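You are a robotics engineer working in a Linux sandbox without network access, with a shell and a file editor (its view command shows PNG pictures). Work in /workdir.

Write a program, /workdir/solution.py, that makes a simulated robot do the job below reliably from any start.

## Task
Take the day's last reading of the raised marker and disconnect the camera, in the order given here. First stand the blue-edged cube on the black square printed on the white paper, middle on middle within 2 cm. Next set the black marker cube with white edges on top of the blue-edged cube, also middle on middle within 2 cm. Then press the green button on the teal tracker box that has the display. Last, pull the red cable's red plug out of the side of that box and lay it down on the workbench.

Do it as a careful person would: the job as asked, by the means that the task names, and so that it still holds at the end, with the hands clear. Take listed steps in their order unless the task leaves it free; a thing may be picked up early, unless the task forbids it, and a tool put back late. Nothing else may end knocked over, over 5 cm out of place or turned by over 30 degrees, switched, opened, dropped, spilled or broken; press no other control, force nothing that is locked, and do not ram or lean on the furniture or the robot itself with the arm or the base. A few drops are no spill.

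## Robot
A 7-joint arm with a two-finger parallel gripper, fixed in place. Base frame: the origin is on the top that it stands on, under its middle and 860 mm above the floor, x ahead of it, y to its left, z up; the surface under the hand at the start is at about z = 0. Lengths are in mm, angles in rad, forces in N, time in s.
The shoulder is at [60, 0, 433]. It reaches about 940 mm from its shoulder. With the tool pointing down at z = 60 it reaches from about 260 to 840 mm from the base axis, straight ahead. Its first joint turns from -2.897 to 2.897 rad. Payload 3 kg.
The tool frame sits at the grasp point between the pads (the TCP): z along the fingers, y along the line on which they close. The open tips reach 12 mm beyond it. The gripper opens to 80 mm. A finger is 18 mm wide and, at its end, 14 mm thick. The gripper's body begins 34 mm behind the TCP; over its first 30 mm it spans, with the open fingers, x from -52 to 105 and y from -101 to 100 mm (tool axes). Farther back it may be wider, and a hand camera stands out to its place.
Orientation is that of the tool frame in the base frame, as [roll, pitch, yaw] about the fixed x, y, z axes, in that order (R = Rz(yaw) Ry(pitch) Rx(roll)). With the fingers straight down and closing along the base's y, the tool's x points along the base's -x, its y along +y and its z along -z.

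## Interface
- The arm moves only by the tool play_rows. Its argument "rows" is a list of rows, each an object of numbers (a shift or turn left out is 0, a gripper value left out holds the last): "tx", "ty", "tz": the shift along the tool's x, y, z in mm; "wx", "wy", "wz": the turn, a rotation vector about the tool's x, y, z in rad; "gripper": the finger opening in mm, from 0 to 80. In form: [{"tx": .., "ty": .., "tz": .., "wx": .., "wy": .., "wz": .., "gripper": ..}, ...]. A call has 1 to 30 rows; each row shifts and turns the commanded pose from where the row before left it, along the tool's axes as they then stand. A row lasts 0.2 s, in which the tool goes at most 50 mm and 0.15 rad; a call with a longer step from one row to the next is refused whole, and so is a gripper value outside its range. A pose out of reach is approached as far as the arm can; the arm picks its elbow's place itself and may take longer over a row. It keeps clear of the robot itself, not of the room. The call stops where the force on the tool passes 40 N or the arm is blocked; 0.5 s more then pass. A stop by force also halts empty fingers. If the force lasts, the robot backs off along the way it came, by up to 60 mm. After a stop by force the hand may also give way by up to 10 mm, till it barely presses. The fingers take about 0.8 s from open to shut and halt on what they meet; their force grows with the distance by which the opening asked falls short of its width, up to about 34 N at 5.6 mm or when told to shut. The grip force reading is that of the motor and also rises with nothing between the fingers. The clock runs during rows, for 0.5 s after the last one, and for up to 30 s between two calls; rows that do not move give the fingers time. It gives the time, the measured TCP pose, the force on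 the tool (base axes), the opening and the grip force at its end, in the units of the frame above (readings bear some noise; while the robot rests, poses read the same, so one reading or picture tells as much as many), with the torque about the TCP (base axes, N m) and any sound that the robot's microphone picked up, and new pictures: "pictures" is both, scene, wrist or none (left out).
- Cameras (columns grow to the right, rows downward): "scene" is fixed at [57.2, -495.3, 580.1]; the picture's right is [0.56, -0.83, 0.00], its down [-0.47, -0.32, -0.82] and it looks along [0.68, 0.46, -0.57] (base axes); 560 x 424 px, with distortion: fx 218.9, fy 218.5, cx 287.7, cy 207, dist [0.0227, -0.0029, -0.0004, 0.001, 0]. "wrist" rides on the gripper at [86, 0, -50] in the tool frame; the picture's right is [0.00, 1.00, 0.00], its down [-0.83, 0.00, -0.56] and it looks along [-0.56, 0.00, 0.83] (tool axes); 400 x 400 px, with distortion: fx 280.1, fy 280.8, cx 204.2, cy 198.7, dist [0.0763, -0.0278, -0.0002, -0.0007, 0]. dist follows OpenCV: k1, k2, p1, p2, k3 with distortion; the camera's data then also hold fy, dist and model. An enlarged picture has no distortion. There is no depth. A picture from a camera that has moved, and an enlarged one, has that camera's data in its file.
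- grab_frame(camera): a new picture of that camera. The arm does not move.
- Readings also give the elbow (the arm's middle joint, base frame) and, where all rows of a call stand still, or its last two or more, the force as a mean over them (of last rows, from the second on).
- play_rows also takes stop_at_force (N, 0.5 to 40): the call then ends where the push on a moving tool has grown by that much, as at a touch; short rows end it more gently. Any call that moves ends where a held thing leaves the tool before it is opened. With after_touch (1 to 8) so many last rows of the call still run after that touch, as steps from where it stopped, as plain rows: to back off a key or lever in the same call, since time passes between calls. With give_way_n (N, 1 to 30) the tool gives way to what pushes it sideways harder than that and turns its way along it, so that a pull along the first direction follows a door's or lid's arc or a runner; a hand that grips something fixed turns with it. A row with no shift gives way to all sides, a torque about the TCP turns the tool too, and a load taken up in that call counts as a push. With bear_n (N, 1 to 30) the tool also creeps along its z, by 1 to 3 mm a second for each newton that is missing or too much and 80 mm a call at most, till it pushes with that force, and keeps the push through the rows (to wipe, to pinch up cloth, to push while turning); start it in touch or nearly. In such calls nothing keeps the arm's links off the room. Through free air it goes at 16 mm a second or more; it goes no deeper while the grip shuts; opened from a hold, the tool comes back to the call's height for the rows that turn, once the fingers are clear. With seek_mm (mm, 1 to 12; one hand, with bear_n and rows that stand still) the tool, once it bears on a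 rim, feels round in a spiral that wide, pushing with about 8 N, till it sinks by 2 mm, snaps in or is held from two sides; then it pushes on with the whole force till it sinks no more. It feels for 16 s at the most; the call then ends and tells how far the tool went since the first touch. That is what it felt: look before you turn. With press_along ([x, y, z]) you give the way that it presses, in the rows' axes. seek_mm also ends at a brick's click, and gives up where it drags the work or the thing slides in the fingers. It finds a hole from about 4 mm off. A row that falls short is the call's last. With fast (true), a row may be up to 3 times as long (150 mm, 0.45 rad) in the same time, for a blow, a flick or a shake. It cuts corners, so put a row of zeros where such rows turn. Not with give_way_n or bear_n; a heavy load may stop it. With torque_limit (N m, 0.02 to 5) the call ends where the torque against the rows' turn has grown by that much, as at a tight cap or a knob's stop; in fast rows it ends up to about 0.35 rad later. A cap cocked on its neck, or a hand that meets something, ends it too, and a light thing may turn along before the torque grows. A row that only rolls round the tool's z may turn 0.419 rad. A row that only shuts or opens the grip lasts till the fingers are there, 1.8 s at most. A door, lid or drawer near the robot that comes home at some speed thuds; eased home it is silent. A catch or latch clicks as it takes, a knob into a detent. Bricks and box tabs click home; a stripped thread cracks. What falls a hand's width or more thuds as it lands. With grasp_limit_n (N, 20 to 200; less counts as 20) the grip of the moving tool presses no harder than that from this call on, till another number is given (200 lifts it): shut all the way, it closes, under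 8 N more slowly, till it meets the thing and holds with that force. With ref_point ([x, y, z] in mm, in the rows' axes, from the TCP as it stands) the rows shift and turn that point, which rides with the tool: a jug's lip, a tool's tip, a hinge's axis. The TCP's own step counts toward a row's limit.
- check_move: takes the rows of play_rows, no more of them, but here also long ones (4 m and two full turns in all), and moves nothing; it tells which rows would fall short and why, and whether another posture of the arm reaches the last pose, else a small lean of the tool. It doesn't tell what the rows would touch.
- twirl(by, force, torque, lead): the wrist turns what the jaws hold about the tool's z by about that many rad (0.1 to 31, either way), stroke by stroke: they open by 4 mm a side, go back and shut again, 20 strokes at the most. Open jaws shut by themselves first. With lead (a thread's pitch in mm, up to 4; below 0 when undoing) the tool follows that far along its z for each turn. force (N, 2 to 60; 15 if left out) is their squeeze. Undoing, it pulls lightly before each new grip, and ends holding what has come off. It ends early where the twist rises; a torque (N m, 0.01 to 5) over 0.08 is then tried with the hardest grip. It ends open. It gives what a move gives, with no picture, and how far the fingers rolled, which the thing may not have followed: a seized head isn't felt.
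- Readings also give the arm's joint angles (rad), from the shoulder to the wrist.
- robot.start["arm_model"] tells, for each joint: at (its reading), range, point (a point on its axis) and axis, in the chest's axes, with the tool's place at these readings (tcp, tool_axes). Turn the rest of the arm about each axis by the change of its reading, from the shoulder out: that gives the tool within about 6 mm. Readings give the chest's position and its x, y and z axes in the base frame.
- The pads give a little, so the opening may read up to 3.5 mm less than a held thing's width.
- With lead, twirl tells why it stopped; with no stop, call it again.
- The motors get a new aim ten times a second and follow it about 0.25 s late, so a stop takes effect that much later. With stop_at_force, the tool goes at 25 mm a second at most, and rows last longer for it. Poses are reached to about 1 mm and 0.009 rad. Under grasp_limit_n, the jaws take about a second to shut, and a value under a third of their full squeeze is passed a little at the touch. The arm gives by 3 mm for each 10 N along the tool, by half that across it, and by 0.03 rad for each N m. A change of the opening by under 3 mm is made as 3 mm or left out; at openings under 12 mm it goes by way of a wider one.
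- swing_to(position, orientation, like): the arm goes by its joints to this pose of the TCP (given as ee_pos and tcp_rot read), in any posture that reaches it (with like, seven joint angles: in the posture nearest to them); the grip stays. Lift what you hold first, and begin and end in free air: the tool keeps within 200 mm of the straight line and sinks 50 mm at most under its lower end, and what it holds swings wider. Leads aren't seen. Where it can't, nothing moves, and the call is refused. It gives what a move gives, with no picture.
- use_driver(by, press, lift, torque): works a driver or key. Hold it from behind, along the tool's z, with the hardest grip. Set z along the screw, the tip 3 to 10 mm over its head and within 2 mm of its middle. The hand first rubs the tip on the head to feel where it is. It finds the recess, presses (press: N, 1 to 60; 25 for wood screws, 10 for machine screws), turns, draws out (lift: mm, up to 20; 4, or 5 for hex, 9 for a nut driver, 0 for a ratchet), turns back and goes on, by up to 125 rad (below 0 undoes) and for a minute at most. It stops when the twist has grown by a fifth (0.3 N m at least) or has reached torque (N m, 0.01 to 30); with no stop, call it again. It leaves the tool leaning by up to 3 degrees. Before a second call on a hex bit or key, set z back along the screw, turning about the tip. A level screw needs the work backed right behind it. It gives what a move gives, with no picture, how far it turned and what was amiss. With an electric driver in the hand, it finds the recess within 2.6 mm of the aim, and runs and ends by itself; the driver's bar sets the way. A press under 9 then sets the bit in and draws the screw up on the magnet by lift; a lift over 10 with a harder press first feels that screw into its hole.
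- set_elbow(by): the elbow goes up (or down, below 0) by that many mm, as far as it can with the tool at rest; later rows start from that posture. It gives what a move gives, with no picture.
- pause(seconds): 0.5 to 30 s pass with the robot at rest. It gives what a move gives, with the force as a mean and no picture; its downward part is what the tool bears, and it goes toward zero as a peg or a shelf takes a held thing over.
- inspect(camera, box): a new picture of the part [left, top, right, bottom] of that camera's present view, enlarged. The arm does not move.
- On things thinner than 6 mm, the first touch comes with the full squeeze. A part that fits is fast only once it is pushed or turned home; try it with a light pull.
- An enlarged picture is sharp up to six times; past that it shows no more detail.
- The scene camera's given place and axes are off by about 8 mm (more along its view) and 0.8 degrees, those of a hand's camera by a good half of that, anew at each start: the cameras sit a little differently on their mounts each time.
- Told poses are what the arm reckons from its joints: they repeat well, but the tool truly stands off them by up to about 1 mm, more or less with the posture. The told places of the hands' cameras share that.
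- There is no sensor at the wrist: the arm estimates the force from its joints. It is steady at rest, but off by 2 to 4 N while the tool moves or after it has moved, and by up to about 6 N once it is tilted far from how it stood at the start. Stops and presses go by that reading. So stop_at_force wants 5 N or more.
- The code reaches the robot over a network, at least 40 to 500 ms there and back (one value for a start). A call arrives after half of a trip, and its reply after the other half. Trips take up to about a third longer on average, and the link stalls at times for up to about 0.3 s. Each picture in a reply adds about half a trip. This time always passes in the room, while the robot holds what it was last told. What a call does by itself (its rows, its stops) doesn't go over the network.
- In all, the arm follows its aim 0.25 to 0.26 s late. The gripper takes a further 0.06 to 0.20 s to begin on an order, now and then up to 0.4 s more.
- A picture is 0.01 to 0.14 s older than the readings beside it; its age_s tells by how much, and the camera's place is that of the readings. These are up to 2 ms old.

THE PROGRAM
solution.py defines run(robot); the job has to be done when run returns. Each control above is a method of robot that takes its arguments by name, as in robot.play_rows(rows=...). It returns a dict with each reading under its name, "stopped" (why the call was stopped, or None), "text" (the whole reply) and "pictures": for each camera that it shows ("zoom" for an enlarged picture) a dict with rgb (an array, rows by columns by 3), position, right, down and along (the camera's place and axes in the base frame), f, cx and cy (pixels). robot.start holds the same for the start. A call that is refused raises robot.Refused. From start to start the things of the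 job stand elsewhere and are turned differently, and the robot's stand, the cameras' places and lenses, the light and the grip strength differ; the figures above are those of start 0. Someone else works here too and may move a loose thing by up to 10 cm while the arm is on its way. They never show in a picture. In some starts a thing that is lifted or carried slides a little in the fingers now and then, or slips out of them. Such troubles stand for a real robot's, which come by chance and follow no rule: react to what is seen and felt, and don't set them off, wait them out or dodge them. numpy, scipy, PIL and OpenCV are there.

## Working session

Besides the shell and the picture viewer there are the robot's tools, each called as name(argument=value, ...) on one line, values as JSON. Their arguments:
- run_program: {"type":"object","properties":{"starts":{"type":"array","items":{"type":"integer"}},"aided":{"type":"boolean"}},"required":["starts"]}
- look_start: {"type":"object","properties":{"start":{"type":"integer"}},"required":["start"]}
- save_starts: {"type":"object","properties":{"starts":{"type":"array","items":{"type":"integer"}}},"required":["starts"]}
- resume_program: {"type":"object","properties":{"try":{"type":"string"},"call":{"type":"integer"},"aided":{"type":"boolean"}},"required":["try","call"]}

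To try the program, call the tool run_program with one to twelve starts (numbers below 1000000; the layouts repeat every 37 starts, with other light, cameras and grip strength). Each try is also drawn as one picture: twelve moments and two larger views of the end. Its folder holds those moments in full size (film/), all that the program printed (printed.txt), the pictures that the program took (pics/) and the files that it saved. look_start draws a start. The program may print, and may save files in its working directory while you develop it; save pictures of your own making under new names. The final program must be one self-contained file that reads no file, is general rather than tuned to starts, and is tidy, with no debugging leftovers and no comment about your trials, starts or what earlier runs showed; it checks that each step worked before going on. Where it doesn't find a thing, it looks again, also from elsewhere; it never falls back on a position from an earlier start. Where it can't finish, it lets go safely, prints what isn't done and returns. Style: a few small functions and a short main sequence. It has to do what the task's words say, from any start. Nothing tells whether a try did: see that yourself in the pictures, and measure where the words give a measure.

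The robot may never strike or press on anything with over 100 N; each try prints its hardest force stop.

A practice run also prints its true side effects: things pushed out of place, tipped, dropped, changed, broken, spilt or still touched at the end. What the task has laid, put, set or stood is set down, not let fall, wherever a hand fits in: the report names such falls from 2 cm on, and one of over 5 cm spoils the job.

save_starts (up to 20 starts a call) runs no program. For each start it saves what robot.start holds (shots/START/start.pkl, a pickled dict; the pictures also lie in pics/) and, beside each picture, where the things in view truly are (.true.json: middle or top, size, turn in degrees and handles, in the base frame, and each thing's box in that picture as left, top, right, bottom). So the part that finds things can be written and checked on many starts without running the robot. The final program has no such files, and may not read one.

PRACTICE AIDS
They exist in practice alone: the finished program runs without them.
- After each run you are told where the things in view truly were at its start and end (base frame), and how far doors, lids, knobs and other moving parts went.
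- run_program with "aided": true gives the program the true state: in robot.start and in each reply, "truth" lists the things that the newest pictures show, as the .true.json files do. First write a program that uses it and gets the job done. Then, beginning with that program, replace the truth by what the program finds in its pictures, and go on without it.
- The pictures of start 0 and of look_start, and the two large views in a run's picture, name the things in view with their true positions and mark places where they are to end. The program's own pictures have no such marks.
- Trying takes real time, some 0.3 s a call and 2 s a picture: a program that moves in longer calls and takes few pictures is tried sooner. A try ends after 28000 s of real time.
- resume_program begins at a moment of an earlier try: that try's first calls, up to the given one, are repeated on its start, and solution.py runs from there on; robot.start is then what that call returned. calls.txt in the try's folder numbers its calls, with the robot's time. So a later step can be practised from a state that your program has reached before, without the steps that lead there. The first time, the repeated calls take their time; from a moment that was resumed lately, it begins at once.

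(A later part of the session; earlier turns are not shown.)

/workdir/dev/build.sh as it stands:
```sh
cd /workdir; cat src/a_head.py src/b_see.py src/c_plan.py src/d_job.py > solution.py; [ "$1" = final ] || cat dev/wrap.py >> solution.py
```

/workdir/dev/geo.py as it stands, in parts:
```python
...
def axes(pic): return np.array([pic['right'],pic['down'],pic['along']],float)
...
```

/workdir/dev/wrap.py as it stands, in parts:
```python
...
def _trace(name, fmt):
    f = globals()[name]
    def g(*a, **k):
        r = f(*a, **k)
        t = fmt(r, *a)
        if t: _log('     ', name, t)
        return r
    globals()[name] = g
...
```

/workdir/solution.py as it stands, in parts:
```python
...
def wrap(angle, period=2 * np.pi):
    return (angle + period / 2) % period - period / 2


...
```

run_program(starts=[1,2,3,5,6,9,12,13,15,26,28,35])

```text
start 1: the program crashed; ended at 42 s after 44 calls; force stops 0; side effects: blue cube is still touched; picture: runs/012_start1/film.png
truly, at the start (base frame, mm): test cube middle [287.0, -191.0, 20.0], turned -114.0 degrees; printed target top [742.0, -182.0, 0.0], turned -45.0 degrees; marker cube middle [279.0, -337.0, 25.0], turned -66.0 degrees; capture button middle [351.0, 337.0, 76.0], slid to -0.0 (shut 0.0, open 3.0); camera plug middle [441.0, 287.0, 30.0], turned 45.0 degrees; focus ring middle [671.0, 224.0, 273.0], turned to 60.0 degrees (shut 0.0, open 120.0); lens cover middle [676.0, 170.0, 292.0], turned to 170.0 degrees (shut 0.0, open 170.0); clear button middle [382.0, 306.0, 76.0], slid to -0.0 (shut 0.0, open 3.0); mode dial middle [312.0, 375.0, 84.0], turned to 0.0 degrees (shut 0.0, open 60.0); test cube middle [318.0, 177.0, 20.0], turned -33.0 degrees; tracker power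 switch middle [277.0, 410.0, 81.0], turned to 7.0 degrees (shut -7.0, open 7.0); test cube middle [212.0, 99.0, 30.0], turned -20.0 degrees
truly, at the end (base frame, mm): test cube middle [762.0, -154.0, 93.0], turned 43.0 degrees; printed target top [742.0, -182.0, 0.0], turned -45.0 degrees; marker cube middle [279.0, -337.0, 25.0], turned -66.0 degrees; camera plug middle [441.0, 287.0, 30.0], turned 45.0 degrees; paper sheet middle [692.0, -126.0, 0.0], its own corners [[518.0, -98.0, 0.0], [708.0, -302.0, 1.0], [866.0, -155.0, 0.0], [675.0, 49.0, 1.0]], 100% lying open; camera cable middle [759.0, 132.0, 63.0]
truly, parts that move: capture button slides from 0 (shut) to 3 (open) mm: -0 at the start, -0 to -0 on the way, -0 at the end; focus ring turns from 0 (shut) to 120 (open) degrees: 60 at the start, 60 to 60 on the way, 60 at the end; lens cover turns from 0 (shut) to 170 (open) degrees: 170 at the start, 170 to 170 on the way, 170 at the end; clear button slides from 0 (shut) to 3 (open) mm: -0 at the start, -0 to -0 on the way, -0 at the end; mode dial turns from 0 (shut) to 60 (open) degrees: 0 at the start, 0 to 0 on the way, 0 at the end; tracker power switch turns from -7 (shut) to 7 (open) degrees: 7 at the start, 7 to 7 on the way, 7 at the end
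pics 25 cpu 4 {'post': (111, 12), 'box': (285, 12), 'stand': (42, 37)} | 
Traceback (most recent call last):
  File "solution.py", line 892, in run
    try: _real_run(p)
         ~~~~~~~~~^^^
  File "solution.py", line 830, in run
    steps[0](arm, eyes)
    ~~~~~~~~^^^^^^^^^^^
  File "solution.py", line 754, in stack_cubes
    move(arm, eyes, BLUE, SQUARE, within)
    ~~~~^^^^^^^^^^^^^^^^^^^^^^^^^^^^^^^^^
  File "solution.py", line 742, in move
    bring_down(arm, eyes, thing, cube, eyes.known[base])
    ~~~~~~~~~~^^^^^^^^^^^^^^^^^^^^^^^^^^^^^^^^^^^^^^^^^^
  File "solution.py", line 720, in bring_down
    cube = eyes.held(thing) or cube
           ~~~~~~~~~^^^^^^^
  File "solution.py", line 655, in held
    return find_held(view or self.view(), thing, self.arm.pose)
  File "solution.py", line 881, in g
    t = fmt(r, *a)
  File "solution.py", line 888, in <lambda>
    _trace('find_held', lambda r, *a: f'{r and (r.at.round(1), np.degrees(wrap(Rotation.from_matrix(r.axes).as_euler("xyz"), np.pi/2)).round(1))}')
                                                                               ~~~~~~~~~~~~~~~~~~~~^^^^^^^^
  File "scipy/spatial/transform/_rotation.pyx", line 1143, in scipy.spatial.transform._rotation.Rotation.from_matrix
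ValueError: Non-positive determinant (left-handed or null coordinate frame) in rotation matrix 0: [[-0.0033959   0.97263931  0.23230814]
 [-1.00001268 -0.0029538  -0.00244447]
 [ 0.00164994  0.23238331 -0.97257992]].

start 2: the program crashed; ended at 41 s after 37 calls; force stops 0; side effects: none; picture: runs/012_start2/film.png
truly, at the start (base frame, mm): test cube middle [580.0, -314.0, 20.0], turned 122.0 degrees; printed target top [777.0, -217.0, 0.0], turned -45.0 degrees; marker cube middle [389.0, -393.0, 25.0], turned 13.0 degrees; capture button middle [386.0, 301.0, 76.0], slid to -0.0 (shut 0.0, open 3.0); camera plug middle [477.0, 252.0, 30.0], turned 45.0 degrees; mode dial middle [347.0, 339.0, 84.0], turned to 0.0 degrees (shut 0.0, open 60.0); clear button middle [417.0, 270.0, 76.0], slid to -0.0 (shut 0.0, open 3.0); tracker power switch middle [312.0, 375.0, 81.0], turned to 7.0 degrees (shut -7.0, open 7.0); square peg middle [276.0, 226.0, 30.0], turned -40.0 degrees; square peg middle [230.0, 272.0, 30.0], turned -45.0 degrees; square peg middle [191.0, 311.0, 30.0], turned -50.0 degrees; focus ring middle [707.0, 189.0, 273.0], turned to 60.0 degrees (shut 0.0, open 120.0); lens cover middle [712.0, 135.0, 292.0], turned to 170.0 degrees (shut 0.0, open 170.0); tracker plug middle [264.0, 547.0, 99.0], turned -45.0 degrees; peg block middle [139.0, 200.0, 17.0], turned -45.0 degrees; calibration board middle [259.0, 66.0, 9.0], turned -41.0 degrees
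truly, at the end (base frame, mm): test cube middle [580.0, -314.0, 20.0], turned 122.0 degrees; printed target top [777.0, -217.0, 0.0], turned -45.0 degrees; marker cube middle [389.0, -393.0, 25.0], turned 13.0 degrees; camera plug middle [477.0, 252.0, 30.0], turned 45.0 degrees; paper sheet middle [727.0, -162.0, 0.0], its own corners [[553.0, -133.0, 0.0], [744.0, -337.0, 1.0], [901.0, -190.0, 0.0], [711.0, 14.0, 1.0]], 100% lying open; test cube middle [362.0, -51.0, 30.0], turned -20.0 degrees; test cube middle [468.0, 27.0, 20.0], turned -33.0 degrees
truly, parts that move: capture button slides from 0 (shut) to 3 (open) mm: -0 at the start, -0 to -0 on the way, -0 at the end; mode dial turns from 0 (shut) to 60 (open) degrees: 0 at the start, 0 to 0 on the way, 0 at the end; clear button slides from 0 (shut) to 3 (open) mm: -0 at the start, -0 to -0 on the way, -0 at the end; tracker power switch turns from -7 (shut) to 7 (open) degrees: 7 at the start, 7 to 7 on the way, 7 at the end; focus ring turns from 0 (shut) to 120 (open) degrees: 60 at the start, 60 to 60 on the way, 60 at the end; lens cover turns from 0 (shut) to 170 (open) degrees: 170 at the start, 170 to 170 on the way, 170 at the end
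pics 21 cpu 4 {'post': (159, 11), 'box': (314, 11), 'stand': (134, 11)} | 
Traceback (most recent call last):
  File "solution.py", line 892, in run
    try: _real_run(p)
         ~~~~~~~~~^^^
  File "solution.py", line 830, in run
    steps[0](arm, eyes)
    ~~~~~~~~^^^^^^^^^^^
  File "solution.py", line 754, in stack_cubes
    move(arm, eyes, BLUE, SQUARE, within)
    ~~~~^^^^^^^^^^^^^^^^^^^^^^^^^^^^^^^^^
  File "solution.py", line 736, in move
    cube = pick(arm, eyes, thing, eyes.known[base])
  File "solution.py", line 685, in pick
    cube = eyes.held(thing)
  File "solution.py", line 655, in held
    return find_held(view or self.view(), thing, self.arm.pose)
  File "solution.py", line 881, in g
    t = fmt(r, *a)
  File "solution.py", line 888, in <lambda>
    _trace('find_held', lambda r, *a: f'{r and (r.at.round(1), np.degrees(wrap(Rotation.from_matrix(r.axes).as_euler("xyz"), np.pi/2)).round(1))}')
                                                                               ~~~~~~~~~~~~~~~~~~~~^^^^^^^^
  File "scipy/spatial/transform/_rotation.pyx", line 1143, in scipy.spatial.transform._rotation.Rotation.from_matrix
ValueError: Non-positive determinant (left-handed or null coordinate frame) in rotation matrix 0: [[-0.99293186  0.00727855 -0.11869664]
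 [-0.00907234 -0.99980115  0.01420693]
 [ 0.11862046 -0.01523249 -0.99278685]].

start 3: the program crashed; ended at 61 s after 45 calls; force stops 0; side effects: blue cube is still touched; picture: runs/012_start3/film.png
truly, at the start (base frame, mm): test cube middle [476.0, 193.0, 20.0], turned -162.0 degrees; printed target top [196.0, -246.0, 0.0], turned 180.0 degrees; marker cube middle [250.0, 239.0, 25.0], turned 27.0 degrees; capture button middle [840.0, -336.0, 76.0], slid to -0.0 (shut 0.0, open 3.0); camera plug middle [740.0, -365.0, 30.0], turned -90.0 degrees; lens cover middle [491.0, -448.0, 292.0], turned to 170.0 degrees (shut 0.0, open 170.0); focus ring middle [533.0, -483.0, 273.0], turned to 60.0 degrees (shut 0.0, open 120.0); camera cable middle [407.0, -480.0, 63.0]; paper sheet middle [271.0, -250.0, 0.0], its own corners [[415.0, -147.0, 0.0], [135.0, -137.0, 1.0], [128.0, -353.0, 0.0], [407.0, -362.0, 1.0]], 100% lying open
truly, at the end (base frame, mm): test cube middle [196.0, -246.0, 37.0], turned -167.0 degrees; printed target top [196.0, -246.0, 0.0], turned 180.0 degrees; marker cube middle [250.0, 239.0, 25.0], turned 27.0 degrees; capture button middle [840.0, -336.0, 76.0], slid to -0.0 (shut 0.0, open 3.0); camera plug middle [740.0, -365.0, 30.0], turned -90.0 degrees; paper sheet middle [271.0, -250.0, 0.0], its own corners [[415.0, -147.0, 0.0], [135.0, -137.0, 1.0], [128.0, -353.0, 0.0], [407.0, -362.0, 1.0]], 100% lying open; camera cable middle [407.0, -480.0, 63.0]; lens cover middle [491.0, -448.0, 292.0], turned to 170.0 degrees (shut 0.0, open 170.0)
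truly, parts that move: capture button slides from 0 (shut) to 3 (open) mm: -0 at the start, -0 to -0 on the way, -0 at the end; lens cover turns from 0 (shut) to 170 (open) degrees: 170 at the start, 170 to 170 on the way, 170 at the end; focus ring turns from 0 (shut) to 120 (open) degrees: 60 at the start, 60 to 60 on the way, 60 at the end
pics 25 cpu 4 {'post': (101, 40), 'box': (346, 40), 'stand': (73, 44)} | 
Traceback (most recent call last):
  File "solution.py", line 892, in run
    try: _real_run(p)
         ~~~~~~~~~^^^
  File "solution.py", line 830, in run
    steps[0](arm, eyes)
    ~~~~~~~~^^^^^^^^^^^
  File "solution.py", line 754, in stack_cubes
    move(arm, eyes, BLUE, SQUARE, within)
    ~~~~^^^^^^^^^^^^^^^^^^^^^^^^^^^^^^^^^
  File "solution.py", line 742, in move
    bring_down(arm, eyes, thing, cube, eyes.known[base])
    ~~~~~~~~~~^^^^^^^^^^^^^^^^^^^^^^^^^^^^^^^^^^^^^^^^^^
  File "solution.py", line 720, in bring_down
    cube = eyes.held(thing) or cube
           ~~~~~~~~~^^^^^^^
  File "solution.py", line 655, in held
    return find_held(view or self.view(), thing, self.arm.pose)
  File "solution.py", line 881, in g
    t = fmt(r, *a)
  File "solution.py", line 888, in <lambda>
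    _trace('find_held', lambda r, *a: f'{r and (r.at.round(1), np.degrees(wrap(Rotation.from_matrix(r.axes).as_euler("xyz"), np.pi/2)).round(1))}')
                                                                               ~~~~~~~~~~~~~~~~~~~~^^^^^^^^
  File "scipy/spatial/transform/_rotation.pyx", line 1143, in scipy.spatial.transform._rotation.Rotation.from_matrix
ValueError: Non-positive determinant (left-handed or null coordinate frame) in rotation matrix 0: [[-0.97108253  0.00388651 -0.23858072]
 [-0.00451098 -1.00004251  0.00222528]
 [ 0.23855525 -0.00331712 -0.97114251]].

start 5: the program crashed; ended at 98 s after 77 calls; force stops 0; side effects: marker cube is still touched; picture: runs/012_start5/film.png
truly, at the start (base frame, mm): test cube middle [264.0, 595.0, 20.0], turned 168.0 degrees; printed target top [242.0, 107.0, 0.0], turned -135.0 degrees; marker cube middle [37.0, 461.0, 25.0], turned -63.0 degrees; capture button middle [761.0, 498.0, 76.0], slid to -0.0 (shut 0.0, open 3.0); camera plug middle [711.0, 407.0, 30.0], turned -45.0 degrees
truly, at the end (base frame, mm): test cube middle [242.0, 107.0, 20.0], turned 133.0 degrees; printed target top [242.0, 108.0, 0.0], turned -135.0 degrees; marker cube middle [285.0, 148.0, 126.0], turned -137.0 degrees; capture button middle [761.0, 498.0, 76.0], slid to -0.0 (shut 0.0, open 3.0); camera plug middle [711.0, 407.0, 30.0], turned -45.0 degrees; paper sheet middle [297.0, 158.0, 0.0], its own corners [[326.0, 332.0, 0.0], [121.0, 142.0, 1.0], [268.0, -16.0, 0.0], [473.0, 174.0, 1.0]], 100% lying open; camera cable middle [556.0, 90.0, 63.0]; lens cover middle [594.0, 172.0, 292.0], turned to 170.0 degrees (shut 0.0, open 170.0); focus ring middle [648.0, 177.0, 273.0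], turned to 60.0 degrees (shut 0.0, open 120.0)
truly, parts that move: capture button slides from 0 (shut) to 3 (open) mm: -0 at the start, -0 to -0 on the way, -0 at the end; lens cover turns from 0 (shut) to 170 (open) degrees: 170 at the start, 170 to 170 on the way, 170 at the end; focus ring turns from 0 (shut) to 120 (open) degrees: 60 at the start, 60 to 60 on the way, 60 at the end
pics 40 cpu 6 {'post': (77, 56), 'box': (318, 45), 'stand': (11, 49)} | 
Traceback (most recent call last):
  File "solution.py", line 892, in run
    try: _real_run(p)
         ~~~~~~~~~^^^
  File "solution.py", line 830, in run
    steps[0](arm, eyes)
    ~~~~~~~~^^^^^^^^^^^
  File "solution.py", line 756, in stack_cubes
    move(arm, eyes, MARKER, BLUE, within)
    ~~~~^^^^^^^^^^^^^^^^^^^^^^^^^^^^^^^^^
  File "solution.py", line 742, in move
    bring_down(arm, eyes, thing, cube, eyes.known[base])
    ~~~~~~~~~~^^^^^^^^^^^^^^^^^^^^^^^^^^^^^^^^^^^^^^^^^^
  File "solution.py", line 720, in bring_down
    cube = eyes.held(thing) or cube
           ~~~~~~~~~^^^^^^^
  File "solution.py", line 655, in held
    return find_held(view or self.view(), thing, self.arm.pose)
  File "solution.py", line 881, in g
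    t = fmt(r, *a)
  File "solution.py", line 888, in <lambda>
    _trace('find_held', lambda r, *a: f'{r and (r.at.round(1), np.degrees(wrap(Rotation.from_matrix(r.axes).as_euler("xyz"), np.pi/2)).round(1))}')
                                                                               ~~~~~~~~~~~~~~~~~~~~^^^^^^^^
  File "scipy/spatial/transform/_rotation.pyx", line 1143, in scipy.spatial.transform._rotation.Rotation.from_matrix
ValueError: Non-positive determinant (left-handed or null coordinate frame) in rotation matrix 0: [[ 0.00713356  0.89358798  0.44885971]
 [-0.99998161  0.00393516  0.00794361]
 [-0.00525463  0.44889012 -0.89356311]].

start 6: the program crashed; ended at 56 s after 42 calls; force stops 0; side effects: none; picture: runs/012_start6/film.png
truly, at the start (base frame, mm): test cube middle [405.0, 40.0, 20.0], turned 101.0 degrees; printed target top [96.0, -346.0, 0.0], turned 180.0 degrees; marker cube middle [329.0, 135.0, 25.0], turned 39.0 degrees; capture button middle [740.0, -436.0, 76.0], slid to -0.0 (shut 0.0, open 3.0); camera plug middle [640.0, -465.0, 30.0], turned -90.0 degrees; test cube middle [635.0, -123.0, 30.0], turned -155.0 degrees; test cube middle [615.0, -253.0, 20.0], turned -168.0 degrees
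truly, at the end (base frame, mm): test cube middle [405.0, 40.0, 20.0], turned 101.0 degrees; printed target top [96.0, -346.0, 0.0], turned 180.0 degrees; marker cube middle [329.0, 135.0, 25.0], turned 39.0 degrees; capture button middle [740.0, -436.0, 76.0], slid to -0.0 (shut 0.0, open 3.0); camera plug middle [640.0, -465.0, 30.0], turned -90.0 degrees; test cube middle [635.0, -123.0, 30.0], turned -155.0 degrees; test cube middle [615.0, -253.0, 20.0], turned -168.0 degrees; calibration board middle [790.0, -133.0, 9.0], turned -176.0 degrees
truly, parts that move: capture button slides from 0 (shut) to 3 (open) mm: -0 at the start, -0 to -0 on the way, -0 at the end
pics 26 cpu 5 {'post': (392, 16), 'box': (404, 41), 'stand': (154, 41)} | 
Traceback (most recent call last):
  File "solution.py", line 892, in run
    try: _real_run(p)
         ~~~~~~~~~^^^
  File "solution.py", line 830, in run
    steps[0](arm, eyes)
    ~~~~~~~~^^^^^^^^^^^
  File "solution.py", line 754, in stack_cubes
    move(arm, eyes, BLUE, SQUARE, within)
    ~~~~^^^^^^^^^^^^^^^^^^^^^^^^^^^^^^^^^
  File "solution.py", line 736, in move
    cube = pick(arm, eyes, thing, eyes.known[base])
  File "solution.py", line 685, in pick
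    cube = eyes.held(thing)
  File "solution.py", line 655, in held
    return find_held(view or self.view(), thing, self.arm.pose)
  File "solution.py", line 881, in g
    t = fmt(r, *a)
  File "solution.py", line 888, in <lambda>
    _trace('find_held', lambda r, *a: f'{r and (r.at.round(1), np.degrees(wrap(Rotation.from_matrix(r.axes).as_euler("xyz"), np.pi/2)).round(1))}')
                                                                               ~~~~~~~~~~~~~~~~~~~~^^^^^^^^
  File "scipy/spatial/transform/_rotation.pyx", line 1143, in scipy.spatial.transform._rotation.Rotation.from_matrix
ValueError: Non-positive determinant (left-handed or null coordinate frame) in rotation matrix 0: [[-2.66625919e-03  9.72603686e-01  2.32852786e-01]
 [-9.99996688e-01 -2.75497621e-03 -8.94595010e-05]
 [-6.27567881e-04  2.32837123e-01 -9.72441406e-01]].

start 9: the program crashed; ended at 31 s after 38 calls; force stops 0; side effects: none; picture: runs/012_start9/film.png
truly, at the start (base frame, mm): test cube middle [334.0, -78.0, 20.0], turned 134.0 degrees; printed target top [742.0, -182.0, 0.0], turned -45.0 degrees; marker cube middle [288.0, -271.0, 25.0], turned -137.0 degrees; camera plug middle [442.0, 287.0, 30.0], turned 45.0 degrees; paper sheet middle [692.0, -127.0, 0.0], its own corners [[518.0, -98.0, 0.0], [708.0, -302.0, 1.0], [866.0, -155.0, 0.0], [675.0, 49.0, 1.0]], 100% lying open
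truly, at the end (base frame, mm): test cube middle [334.0, -78.0, 20.0], turned 134.0 degrees; printed target top [742.0, -182.0, 0.0], turned -45.0 degrees; marker cube middle [288.0, -271.0, 25.0], turned -137.0 degrees; test cube middle [216.0, 95.0, 30.0], turned -20.0 degrees; test cube middle [322.0, 173.0, 20.0], turned -33.0 degrees; paper sheet middle [692.0, -127.0, 0.0], its own corners [[518.0, -98.0, 0.0], [708.0, -302.0, 1.0], [866.0, -155.0, 0.0], [675.0, 49.0, 1.0]], 100% lying open; calibration board middle [113.0, 212.0, 9.0], turned -41.0 degrees
truly, parts that move: capture button slides from 0 (shut) to 3 (open) mm: -0 at the start, -0 to -0 on the way, -0 at the end; mode dial turns from 0 (shut) to 60 (open) degrees: 0 at the start, 0 to 0 on the way, 0 at the end
pics 22 cpu 2 {'post': (198, 23), 'box': (257, 23), 'stand': (96, 37)} | 
Traceback (most recent call last):
  File "solution.py", line 892, in run
    try: _real_run(p)
         ~~~~~~~~~^^^
  File "solution.py", line 830, in run
    steps[0](arm, eyes)
    ~~~~~~~~^^^^^^^^^^^
  File "solution.py", line 754, in stack_cubes
    move(arm, eyes, BLUE, SQUARE, within)
    ~~~~^^^^^^^^^^^^^^^^^^^^^^^^^^^^^^^^^
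  File "solution.py", line 736, in move
    cube = pick(arm, eyes, thing, eyes.known[base])
  File "solution.py", line 685, in pick
    cube = eyes.held(thing)
  File "solution.py", line 655, in held
    return find_held(view or self.view(), thing, self.arm.pose)
  File "solution.py", line 881, in g
    t = fmt(r, *a)
  File "solution.py", line 888, in <lambda>
    _trace('find_held', lambda r, *a: f'{r and (r.at.round(1), np.degrees(wrap(Rotation.from_matrix(r.axes).as_euler("xyz"), np.pi/2)).round(1))}')
                                                                               ~~~~~~~~~~~~~~~~~~~~^^^^^^^^
  File "scipy/spatial/transform/_rotation.pyx", line 1143, in scipy.spatial.transform._rotation.Rotation.from_matrix
ValueError: Non-positive determinant (left-handed or null coordinate frame) in rotation matrix 0: [[-9.69421419e-01 -6.26193942e-05  2.45265822e-01]
 [-2.71048980e-04 -9.99967286e-01 -8.78759325e-04]
 [-2.45331264e-01  8.17248028e-04 -9.69421564e-01]].

start 12: the program crashed; ended at 35 s after 35 calls; force stops 0; side effects: none; picture: runs/012_start12/film.png
truly, at the start (base frame, mm): test cube middle [337.0, -52.0, 20.0], turned 125.0 degrees; printed target top [742.0, -182.0, 0.0], turned -45.0 degrees; marker cube middle [416.0, -409.0, 25.0], turned -118.0 degrees; capture button middle [351.0, 337.0, 76.0], slid to -0.0 (shut 0.0, open 3.0); camera plug middle [442.0, 287.0, 30.0], turned 45.0 degrees; focus ring middle [671.0, 224.0, 273.0], turned to 60.0 degrees (shut 0.0, open 120.0); clear button middle [382.0, 305.0, 76.0], slid to -0.0 (shut 0.0, open 3.0); mode dial middle [312.0, 375.0, 84.0], turned to 0.0 degrees (shut 0.0, open 60.0); lens cover middle [676.0, 170.0, 292.0], turned to 170.0 degrees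 (shut 0.0, open 170.0); tracker power switch middle [277.0, 410.0, 81.0], turned to 7.0 degrees (shut -7.0, open 7.0); square peg middle [194.0, 308.0, 30.0], turned -40.0 degrees; test cube middle [387.0, 107.0, 20.0], turned -33.0 degrees; tracker cord middle [235.0, 527.0, 20.0]; square peg middle [149.0, 353.0, 30.0], turned -46.0 degrees
truly, at the end (base frame, mm): test cube middle [337.0, -52.0, 20.0], turned 125.0 degrees; printed target top [742.0, -182.0, 0.0], turned -45.0 degrees; marker cube middle [416.0, -409.0, 25.0], turned -118.0 degrees; test cube middle [281.0, 30.0, 30.0], turned -20.0 degrees; test cube middle [387.0, 107.0, 20.0], turned -33.0 degrees; calibration board middle [179.0, 146.0, 9.0], turned -41.0 degrees; paper sheet middle [692.0, -127.0, 0.0], its own corners [[518.0, -98.0, 0.0], [708.0, -302.0, 1.0], [866.0, -155.0, 0.0], [675.0, 49.0, 1.0]], 100% lying open; square peg middle [194.0, 308.0, 30.0], turned -40.0 degrees; mode dial middle [312.0, 375.0, 84.0], turned to 0.0 degrees (shut 0.0, open 60.0); square peg middle [149.0, 353.0, 30.0], turned -46.0 degrees
truly, parts that move: capture button slides from 0 (shut) to 3 (open) mm: -0 at the start, -0 to -0 on the way, -0 at the end; focus ring turns from 0 (shut) to 120 (open) degrees: 60 at the start, 60 to 60 on the way, 60 at the end; clear button slides from 0 (shut) to 3 (open) mm: -0 at the start, -0 to -0 on the way, -0 at the end; mode dial turns from 0 (shut) to 60 (open) degrees: 0 at the start, 0 to 0 on the way, 0 at the end; lens cover turns from 0 (shut) to 170 (open) degrees: 170 at the start, 170 to 170 on the way, 170 at the end; tracker power switch turns from -7 (shut) to 7 (open) degrees: 7 at the start, 7 to 7 on the way, 7 at the end
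pics 19 cpu 3 {'post': (84, 9), 'box': (234, 9), 'stand': (94, 34)} | 
Traceback (most recent call last):
  File "solution.py", line 892, in run
    try: _real_run(p)
         ~~~~~~~~~^^^
  File "solution.py", line 830, in run
    steps[0](arm, eyes)
    ~~~~~~~~^^^^^^^^^^^
  File "solution.py", line 754, in stack_cubes
    move(arm, eyes, BLUE, SQUARE, within)
    ~~~~^^^^^^^^^^^^^^^^^^^^^^^^^^^^^^^^^
  File "solution.py", line 736, in move
    cube = pick(arm, eyes, thing, eyes.known[base])
  File "solution.py", line 685, in pick
    cube = eyes.held(thing)
  File "solution.py", line 655, in held
    return find_held(view or self.view(), thing, self.arm.pose)
  File "solution.py", line 881, in g
    t = fmt(r, *a)
  File "solution.py", line 888, in <lambda>
    _trace('find_held', lambda r, *a: f'{r and (r.at.round(1), np.degrees(wrap(Rotation.from_matrix(r.axes).as_euler("xyz"), np.pi/2)).round(1))}')
                                                                               ~~~~~~~~~~~~~~~~~~~~^^^^^^^^
  File "scipy/spatial/transform/_rotation.pyx", line 1143, in scipy.spatial.transform._rotation.Rotation.from_matrix
ValueError: Non-positive determinant (left-handed or null coordinate frame) in rotation matrix 0: [[-9.35817957e-01  1.97147047e-05  3.52627906e-01]
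 [ 1.19168327e-03 -1.00005869e+00  3.13257173e-03]
 [-3.52572039e-01 -3.27993394e-03 -9.35780918e-01]].

start 13: the program crashed; ended at 45 s after 46 calls; force stops 0; side effects: blue cube is still touched; picture: runs/012_start13/film.png
truly, at the start (base frame, mm): test cube middle [461.0, 109.0, 20.0], turned 22.0 degrees; printed target top [146.0, -296.0, 0.0], turned 180.0 degrees; marker cube middle [368.0, 86.0, 25.0], turned 175.0 degrees; capture button middle [790.0, -386.0, 76.0], slid to -0.0 (shut 0.0, open 3.0); camera plug middle [690.0, -415.0, 30.0], turned -90.0 degrees; lens cover middle [441.0, -498.0, 292.0], turned to 170.0 degrees (shut 0.0, open 170.0); focus ring middle [483.0, -533.0, 273.0], turned to 60.0 degrees (shut 0.0, open 120.0); test cube middle [665.0, -189.0, 20.0], turned -168.0 degrees; test cube middle [685.0, -59.0, 30.0], turned -155.0 degrees; paper sheet middle [221.0, -300.0, 0.0], its own corners [[365.0, -197.0, 0.0], [85.0, -187.0, 1.0], [78.0, -403.0, 0.0], [357.0, -412.0, 1.0]], 100% lying open
truly, at the end (base frame, mm): test cube middle [137.0, -329.0, 93.0], turned -2.0 degrees; printed target top [146.0, -296.0, 0.0], turned 180.0 degrees; marker cube middle [368.0, 86.0, 25.0], turned 175.0 degrees; camera plug middle [690.0, -415.0, 30.0], turned -90.0 degrees; paper sheet middle [221.0, -300.0, 0.0], its own corners [[365.0, -197.0, 0.0], [85.0, -187.0, 1.0], [78.0, -403.0, 0.0], [357.0, -412.0, 1.0]], 100% lying open; camera cable middle [357.0, -530.0, 63.0]; lens cover middle [441.0, -498.0, 292.0], turned to 170.0 degrees (shut 0.0, open 170.0); focus ring middle [483.0, -533.0, 273.0], turned to 60.0 degrees (shut 0.0, open 120.0)
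truly, parts that move: capture button slides from 0 (shut) to 3 (open) mm: -0 at the start, -0 to -0 on the way, -0 at the end; lens cover turns from 0 (shut) to 170 (open) degrees: 170 at the start, 170 to 170 on the way, 170 at the end; focus ring turns from 0 (shut) to 120 (open) degrees: 60 at the start, 60 to 60 on the way, 60 at the end
pics 27 cpu 5 {'post': (119, 43), 'box': (317, 43), 'stand': (99, 43)} | 
Traceback (most recent call last):
  File "solution.py", line 892, in run
    try: _real_run(p)
         ~~~~~~~~~^^^
  File "solution.py", line 830, in run
    steps[0](arm, eyes)
    ~~~~~~~~^^^^^^^^^^^
  File "solution.py", line 754, in stack_cubes
    move(arm, eyes, BLUE, SQUARE, within)
    ~~~~^^^^^^^^^^^^^^^^^^^^^^^^^^^^^^^^^
  File "solution.py", line 742, in move
    bring_down(arm, eyes, thing, cube, eyes.known[base])
    ~~~~~~~~~~^^^^^^^^^^^^^^^^^^^^^^^^^^^^^^^^^^^^^^^^^^
  File "solution.py", line 720, in bring_down
    cube = eyes.held(thing) or cube
           ~~~~~~~~~^^^^^^^
  File "solution.py", line 655, in held
    return find_held(view or self.view(), thing, self.arm.pose)
  File "solution.py", line 881, in g
    t = fmt(r, *a)
  File "solution.py", line 888, in <lambda>
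    _trace('find_held', lambda r, *a: f'{r and (r.at.round(1), np.degrees(wrap(Rotation.from_matrix(r.axes).as_euler("xyz"), np.pi/2)).round(1))}')
                                                                               ~~~~~~~~~~~~~~~~~~~~^^^^^^^^
  File "scipy/spatial/transform/_rotation.pyx", line 1143, in scipy.spatial.transform._rotation.Rotation.from_matrix
ValueError: Non-positive determinant (left-handed or null coordinate frame) in rotation matrix 0: [[-0.00400086 -0.96979965  0.24360305]
 [ 1.00002697 -0.00446508 -0.00136996]
 [-0.00240927 -0.24363528 -0.96986312]].

start 15: the program crashed; ended at 46 s after 40 calls; force stops 0; side effects: none; picture: runs/012_start15/film.png
truly, at the start (base frame, mm): test cube middle [335.0, 257.0, 20.0], turned 5.0 degrees; printed target top [313.0, -247.0, 0.0], turned -135.0 degrees; marker cube middle [228.0, 255.0, 25.0], turned 155.0 degrees; capture button middle [832.0, 144.0, 76.0], slid to -0.0 (shut 0.0, open 3.0); camera plug middle [782.0, 53.0, 30.0], turned -45.0 degrees; test cube middle [582.0, 217.0, 20.0], turned -123.0 degrees; test cube middle [504.0, 323.0, 30.0], turned -110.0 degrees; clear button middle [800.0, 113.0, 76.0], slid to -0.0 (shut 0.0, open 3.0); calibration board middle [621.0, 426.0, 9.0], turned -131.0 degrees; lens cover middle [665.0, -181.0, 292.0], turned to 170.0 degrees (shut 0.0, open 170.0); focus ring middle [719.0, -176.0, 273.0], turned to 60.0 degrees (shut 0.0, open 120.0); mode dial middle [870.0, 183.0, 84.0], turned to 0.0 degrees (shut 0.0, open 60.0)
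truly, at the end (base frame, mm): test cube middle [335.0, 257.0, 20.0], turned 5.0 degrees; printed target top [313.0, -247.0, 0.0], turned -135.0 degrees; marker cube middle [228.0, 255.0, 25.0], turned 155.0 degrees; camera plug middle [782.0, 53.0, 30.0], turned -45.0 degrees; test cube middle [504.0, 323.0, 30.0], turned -110.0 degrees; test cube middle [582.0, 217.0, 20.0], turned -123.0 degrees; calibration board middle [621.0, 426.0, 9.0], turned -131.0 degrees
truly, parts that move: capture button slides from 0 (shut) to 3 (open) mm: -0 at the start, -0 to -0 on the way, -0 at the end; clear button slides from 0 (shut) to 3 (open) mm: -0 at the start, -0 to -0 on the way, -0 at the end; lens cover turns from 0 (shut) to 170 (open) degrees: 170 at the start, 170 to 170 on the way, 170 at the end; focus ring turns from 0 (shut) to 120 (open) degrees: 60 at the start, 60 to 60 on the way, 60 at the end; mode dial turns from 0 (shut) to 60 (open) degrees: 0 at the start, 0 to 0 on the way, 0 at the end
pics 24 cpu 4 {'post': (300, 14), 'box': (366, 25), 'stand': (89, 39)} | 
Traceback (most recent call last):
  File "solution.py", line 892, in run
    try: _real_run(p)
         ~~~~~~~~~^^^
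  File "solution.py", line 830, in run
    steps[0](arm, eyes)
    ~~~~~~~~^^^^^^^^^^^
  File "solution.py", line 754, in stack_cubes
    move(arm, eyes, BLUE, SQUARE, within)
    ~~~~^^^^^^^^^^^^^^^^^^^^^^^^^^^^^^^^^
  File "solution.py", line 736, in move
    cube = pick(arm, eyes, thing, eyes.known[base])
  File "solution.py", line 685, in pick
    cube = eyes.held(thing)
  File "solution.py", line 655, in held
    return find_held(view or self.view(), thing, self.arm.pose)
  File "solution.py", line 881, in g
    t = fmt(r, *a)
  File "solution.py", line 888, in <lambda>
    _trace('find_held', lambda r, *a: f'{r and (r.at.round(1), np.degrees(wrap(Rotation.from_matrix(r.axes).as_euler("xyz"), np.pi/2)).round(1))}')
                                                                               ~~~~~~~~~~~~~~~~~~~~^^^^^^^^
  File "scipy/spatial/transform/_rotation.pyx", line 1143, in scipy.spatial.transform._rotation.Rotation.from_matrix
ValueError: Non-positive determinant (left-handed or null coordinate frame) in rotation matrix 0: [[ 9.71180629e-01  6.42144239e-04  2.38408608e-01]
 [ 8.71322310e-05  9.99963143e-01 -2.87895263e-03]
 [ 2.38502024e-01 -2.77833464e-03 -9.71188273e-01]].

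start 26: the program crashed; ended at 35 s after 43 calls; force stops 0; side effects: none; picture: runs/012_start26/film.png
truly, at the start (base frame, mm): test cube middle [419.0, 113.0, 20.0], turned 54.0 degrees; printed target top [147.0, -296.0, 0.0], turned 180.0 degrees; marker cube middle [199.0, 108.0, 25.0], turned 131.0 degrees; capture button middle [790.0, -386.0, 76.0], slid to -0.0 (shut 0.0, open 3.0); camera plug middle [691.0, -415.0, 30.0], turned -90.0 degrees; test cube middle [685.0, -14.0, 30.0], turned -155.0 degrees; test cube middle [665.0, -144.0, 20.0], turned -168.0 degrees
truly, at the end (base frame, mm): test cube middle [419.0, 113.0, 20.0], turned 54.0 degrees; printed target top [147.0, -296.0, 0.0], turned 180.0 degrees; marker cube middle [199.0, 108.0, 25.0], turned 131.0 degrees; capture button middle [790.0, -386.0, 76.0], slid to -0.0 (shut 0.0, open 3.0); camera plug middle [691.0, -415.0, 30.0], turned -90.0 degrees; test cube middle [685.0, -14.0, 30.0], turned -155.0 degrees; test cube middle [665.0, -144.0, 20.0], turned -168.0 degrees; calibration board middle [840.0, -24.0, 9.0], turned -176.0 degrees
truly, parts that move: capture button slides from 0 (shut) to 3 (open) mm: -0 at the start, -0 to -0 on the way, -0 at the end
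pics 27 cpu 5 {'post': (357, 17), 'box': (457, 17), 'stand': (178, 42)} | 
Traceback (most recent call last):
  File "solution.py", line 892, in run
    try: _real_run(p)
         ~~~~~~~~~^^^
  File "solution.py", line 830, in run
    steps[0](arm, eyes)
    ~~~~~~~~^^^^^^^^^^^
  File "solution.py", line 754, in stack_cubes
    move(arm, eyes, BLUE, SQUARE, within)
    ~~~~^^^^^^^^^^^^^^^^^^^^^^^^^^^^^^^^^
  File "solution.py", line 736, in move
    cube = pick(arm, eyes, thing, eyes.known[base])
  File "solution.py", line 685, in pick
    cube = eyes.held(thing)
  File "solution.py", line 655, in held
    return find_held(view or self.view(), thing, self.arm.pose)
  File "solution.py", line 881, in g
    t = fmt(r, *a)
  File "solution.py", line 888, in <lambda>
    _trace('find_held', lambda r, *a: f'{r and (r.at.round(1), np.degrees(wrap(Rotation.from_matrix(r.axes).as_euler("xyz"), np.pi/2)).round(1))}')
                                                                               ~~~~~~~~~~~~~~~~~~~~^^^^^^^^
  File "scipy/spatial/transform/_rotation.pyx", line 1143, in scipy.spatial.transform._rotation.Rotation.from_matrix
ValueError: Non-positive determinant (left-handed or null coordinate frame) in rotation matrix 0: [[ 0.00801646  0.97330783  0.22936122]
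 [-0.99996416  0.00671311  0.00607371]
 [-0.0043276   0.22935672 -0.97330273]].

start 28: the program crashed; ended at 55 s after 46 calls; force stops 0; side effects: blue cube is still touched; picture: runs/012_start28/film.png
truly, at the start (base frame, mm): test cube middle [530.0, -10.0, 20.0], turned 81.0 degrees; printed target top [753.0, 396.0, 0.0], turned 0.0 degrees; marker cube middle [654.0, 7.0, 25.0], turned 137.0 degrees; camera plug middle [209.0, 515.0, 30.0], turned 90.0 degrees; test cube middle [332.0, 220.0, 30.0], turned 25.0 degrees
truly, at the end (base frame, mm): test cube middle [682.0, 403.0, 79.0], turned -2.0 degrees; printed target top [753.0, 396.0, 0.0], turned 0.0 degrees; marker cube middle [654.0, 7.0, 25.0], turned 137.0 degrees; camera plug middle [209.0, 515.0, 30.0], turned 90.0 degrees; paper sheet middle [679.0, 400.0, 0.0], its own corners [[535.0, 297.0, 0.0], [815.0, 287.0, 1.0], [822.0, 503.0, 0.0], [543.0, 512.0, 1.0]], 100% lying open; camera cable middle [543.0, 630.0, 63.0]; test cube middle [352.0, 350.0, 20.0], turned 12.0 degrees; focus ring middle [416.0, 633.0, 273.0], turned to 60.0 degrees (shut 0.0, open 120.0); test cube middle [332.0, 220.0, 30.0], turned 25.0 degrees
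truly, parts that move: capture button slides from 0 (shut) to 3 (open) mm: -0 at the start, -0 to -0 on the way, -0 at the end; lens cover turns from 0 (shut) to 170 (open) degrees: 170 at the start, 170 to 170 on the way, 170 at the end; focus ring turns from 0 (shut) to 120 (open) degrees: 60 at the start, 60 to 60 on the way, 60 at the end
pics 26 cpu 5 {'post': (119, 43), 'box': (387, 43), 'stand': (267, 38)} | 
Traceback (most recent call last):
  File "solution.py", line 892, in run
    try: _real_run(p)
         ~~~~~~~~~^^^
  File "solution.py", line 830, in run
    steps[0](arm, eyes)
    ~~~~~~~~^^^^^^^^^^^
  File "solution.py", line 754, in stack_cubes
    move(arm, eyes, BLUE, SQUARE, within)
    ~~~~^^^^^^^^^^^^^^^^^^^^^^^^^^^^^^^^^
  File "solution.py", line 742, in move
    bring_down(arm, eyes, thing, cube, eyes.known[base])
    ~~~~~~~~~~^^^^^^^^^^^^^^^^^^^^^^^^^^^^^^^^^^^^^^^^^^
  File "solution.py", line 720, in bring_down
    cube = eyes.held(thing) or cube
           ~~~~~~~~~^^^^^^^
  File "solution.py", line 655, in held
    return find_held(view or self.view(), thing, self.arm.pose)
  File "solution.py", line 881, in g
    t = fmt(r, *a)
  File "solution.py", line 888, in <lambda>
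    _trace('find_held', lambda r, *a: f'{r and (r.at.round(1), np.degrees(wrap(Rotation.from_matrix(r.axes).as_euler("xyz"), np.pi/2)).round(1))}')
                                                                               ~~~~~~~~~~~~~~~~~~~~^^^^^^^^
  File "scipy/spatial/transform/_rotation.pyx", line 1143, in scipy.spatial.transform._rotation.Rotation.from_matrix
ValueError: Non-positive determinant (left-handed or null coordinate frame) in rotation matrix 0: [[ 0.01344599  0.88495883  0.46559758]
 [-0.99989627  0.01438431  0.00161799]
 [ 0.00519168  0.46555825 -0.88504716]].

start 35: the program crashed; ended at 34 s after 42 calls; force stops 0; side effects: none; picture: runs/012_start35/film.png
truly, at the start (base frame, mm): test cube middle [239.0, 519.0, 20.0], turned 118.0 degrees; printed target top [313.0, -35.0, 0.0], turned -135.0 degrees; marker cube middle [37.0, 323.0, 25.0], turned 117.0 degrees; capture button middle [831.0, 357.0, 76.0], slid to -0.0 (shut 0.0, open 3.0); camera plug middle [782.0, 266.0, 30.0], turned -45.0 degrees; lens cover middle [665.0, 31.0, 292.0], turned to 170.0 degrees (shut 0.0, open 170.0); focus ring middle [719.0, 36.0, 273.0], turned to 60.0 degrees (shut 0.0, open 120.0); camera cable middle [627.0, -51.0, 63.0]; paper sheet middle [368.0, 15.0, 0.0], its own corners [[397.0, 190.0, 0.0], [193.0, -1.0, 1.0], [340.0, -159.0, 0.0], [544.0, 32.0, 1.0]], 100% lying open
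truly, at the end (base frame, mm): test cube middle [239.0, 519.0, 20.0], turned 118.0 degrees; printed target top [313.0, -35.0, 0.0], turned -135.0 degrees; marker cube middle [37.0, 323.0, 25.0], turned 117.0 degrees; camera plug middle [782.0, 266.0, 30.0], turned -45.0 degrees; test cube middle [433.0, 606.0, 30.0], turned -110.0 degrees; test cube middle [511.0, 500.0, 20.0], turned -123.0 degrees; calibration board middle [550.0, 709.0, 9.0], turned -131.0 degrees
truly, parts that move: capture button slides from 0 (shut) to 3 (open) mm: -0 at the start, -0 to -0 on the way, -0 at the end; lens cover turns from 0 (shut) to 170 (open) degrees: 170 at the start, 170 to 170 on the way, 170 at the end; focus ring turns from 0 (shut) to 120 (open) degrees: 60 at the start, 60 to 60 on the way, 60 at the end
pics 26 cpu 5 {'post': (147, 16), 'box': (424, 16), 'stand': (127, 16)} | 
Traceback (most recent call last):
  File "solution.py", line 892, in run
    try: _real_run(p)
         ~~~~~~~~~^^^
  File "solution.py", line 830, in run
    steps[0](arm, eyes)
    ~~~~~~~~^^^^^^^^^^^
  File "solution.py", line 754, in stack_cubes
    move(arm, eyes, BLUE, SQUARE, within)
    ~~~~^^^^^^^^^^^^^^^^^^^^^^^^^^^^^^^^^
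  File "solution.py", line 736, in move
    cube = pick(arm, eyes, thing, eyes.known[base])
  File "solution.py", line 685, in pick
    cube = eyes.held(thing)
  File "solution.py", line 655, in held
    return find_held(view or self.view(), thing, self.arm.pose)
  File "solution.py", line 881, in g
    t = fmt(r, *a)
  File "solution.py", line 888, in <lambda>
    _trace('find_held', lambda r, *a: f'{r and (r.at.round(1), np.degrees(wrap(Rotation.from_matrix(r.axes).as_euler("xyz"), np.pi/2)).round(1))}')
                                                                               ~~~~~~~~~~~~~~~~~~~~^^^^^^^^
  File "scipy/spatial/transform/_rotation.pyx", line 1143, in scipy.spatial.transform._rotation.Rotation.from_matrix
ValueError: Non-positive determinant (left-handed or null coordinate frame) in rotation matrix 0: [[ 0.00919027  0.93275167 -0.36037188]
 [-0.99991303  0.01202156  0.0053758 ]
 [-0.00937155 -0.36024378 -0.93275464]].
```

```bash
cd /workdir && python3 - <<'E'
s=open('dev/wrap.py').read()
i=s.index("_trace('find_held'"); j=s.index("\n",i)
s=s[:i]+"_trace('find_held', lambda r, *a: f'{r and (r.at.round(1), r.axes[:, 2].round(2))}')"+s[j:]
open('dev/wrap.py','w').write(s)
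E
sh dev/build.sh; wc -l solution.py src/*
```

```text
  894 solution.py
   71 src/a_head.py
  241 src/b_see.py
  234 src/c_plan.py
  288 src/d_job.py
 1728 total
```

run_program(starts=[5])

```text
start 5: the program ran to its end; ended at 172 s after 121 calls; force stops 0; side effects: none; picture: runs/013_start5/film.png
truly, at the start (base frame, mm): test cube middle [264.0, 595.0, 20.0], turned 168.0 degrees; printed target top [242.0, 107.0, 0.0], turned -135.0 degrees; marker cube middle [37.0, 461.0, 25.0], turned -63.0 degrees; capture button middle [761.0, 498.0, 76.0], slid to -0.0 (shut 0.0, open 3.0); camera plug middle [711.0, 407.0, 30.0], turned -45.0 degrees
truly, at the end (base frame, mm): test cube middle [243.0, 109.0, 20.0], turned 136.0 degrees; marker cube middle [244.0, 109.0, 65.0], turned -134.0 degrees; capture button middle [761.0, 498.0, 76.0], slid to -0.0 (shut 0.0, open 3.0); camera plug middle [681.0, 400.0, 11.0], turned -41.0 degrees; clear button middle [730.0, 467.0, 76.0], slid to -0.0 (shut 0.0, open 3.0); mode dial middle [799.0, 537.0, 84.0], turned to 0.0 degrees (shut 0.0, open 60.0); focus ring middle [648.0, 177.0, 273.0], turned to 60.0 degrees (shut 0.0, open 120.0); tracker power switch middle [834.0, 572.0, 81.0], turned to 7.0 degrees (shut -7.0, open 7.0); lens cover middle [594.0, 172.0, 292.0], turned to 170.0 degrees (shut 0.0, open 170.0); test cube middle [498.0, 583.0, 20.0], turned -123.0 degrees; camera cable middle [555.0, 76.0, 61.0]; tracker cord middle [951.0, 613.0, 20.0]; test cube middle [421.0, 690.0, 30.0], turned -110.0 degrees; calibration board middle [537.0, 792.0, 9.0], turned -131.0 degrees
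truly, parts that move: capture button slides from 0 (shut) to 3 (open) mm: -0 at the start, -0 to -0 on the way, -0 at the end; lens cover turns from 0 (shut) to 170 (open) degrees: 170 at the start, 170 to 170 on the way, 170 at the end; focus ring turns from 0 (shut) to 120 (open) degrees: 60 at the start, 60 to 60 on the way, 60 at the end; clear button slides from 0 (shut) to 3 (open) mm: -0 at the start, -0 to -0 on the way, -0 at the end; mode dial turns from 0 (shut) to 60 (open) degrees: 0 at the start, 0 to 0 on the way, 0 at the end; tracker power switch turns from -7 (shut) to 7 (open) degrees: 7 at the start, 7 to 7 on the way, 7 at the end
pics 49 cpu 6 {'post': (10, 111), 'box': (8, 98), 'stand': (10, 52)} | #98 heard click; #111 heard pop
```

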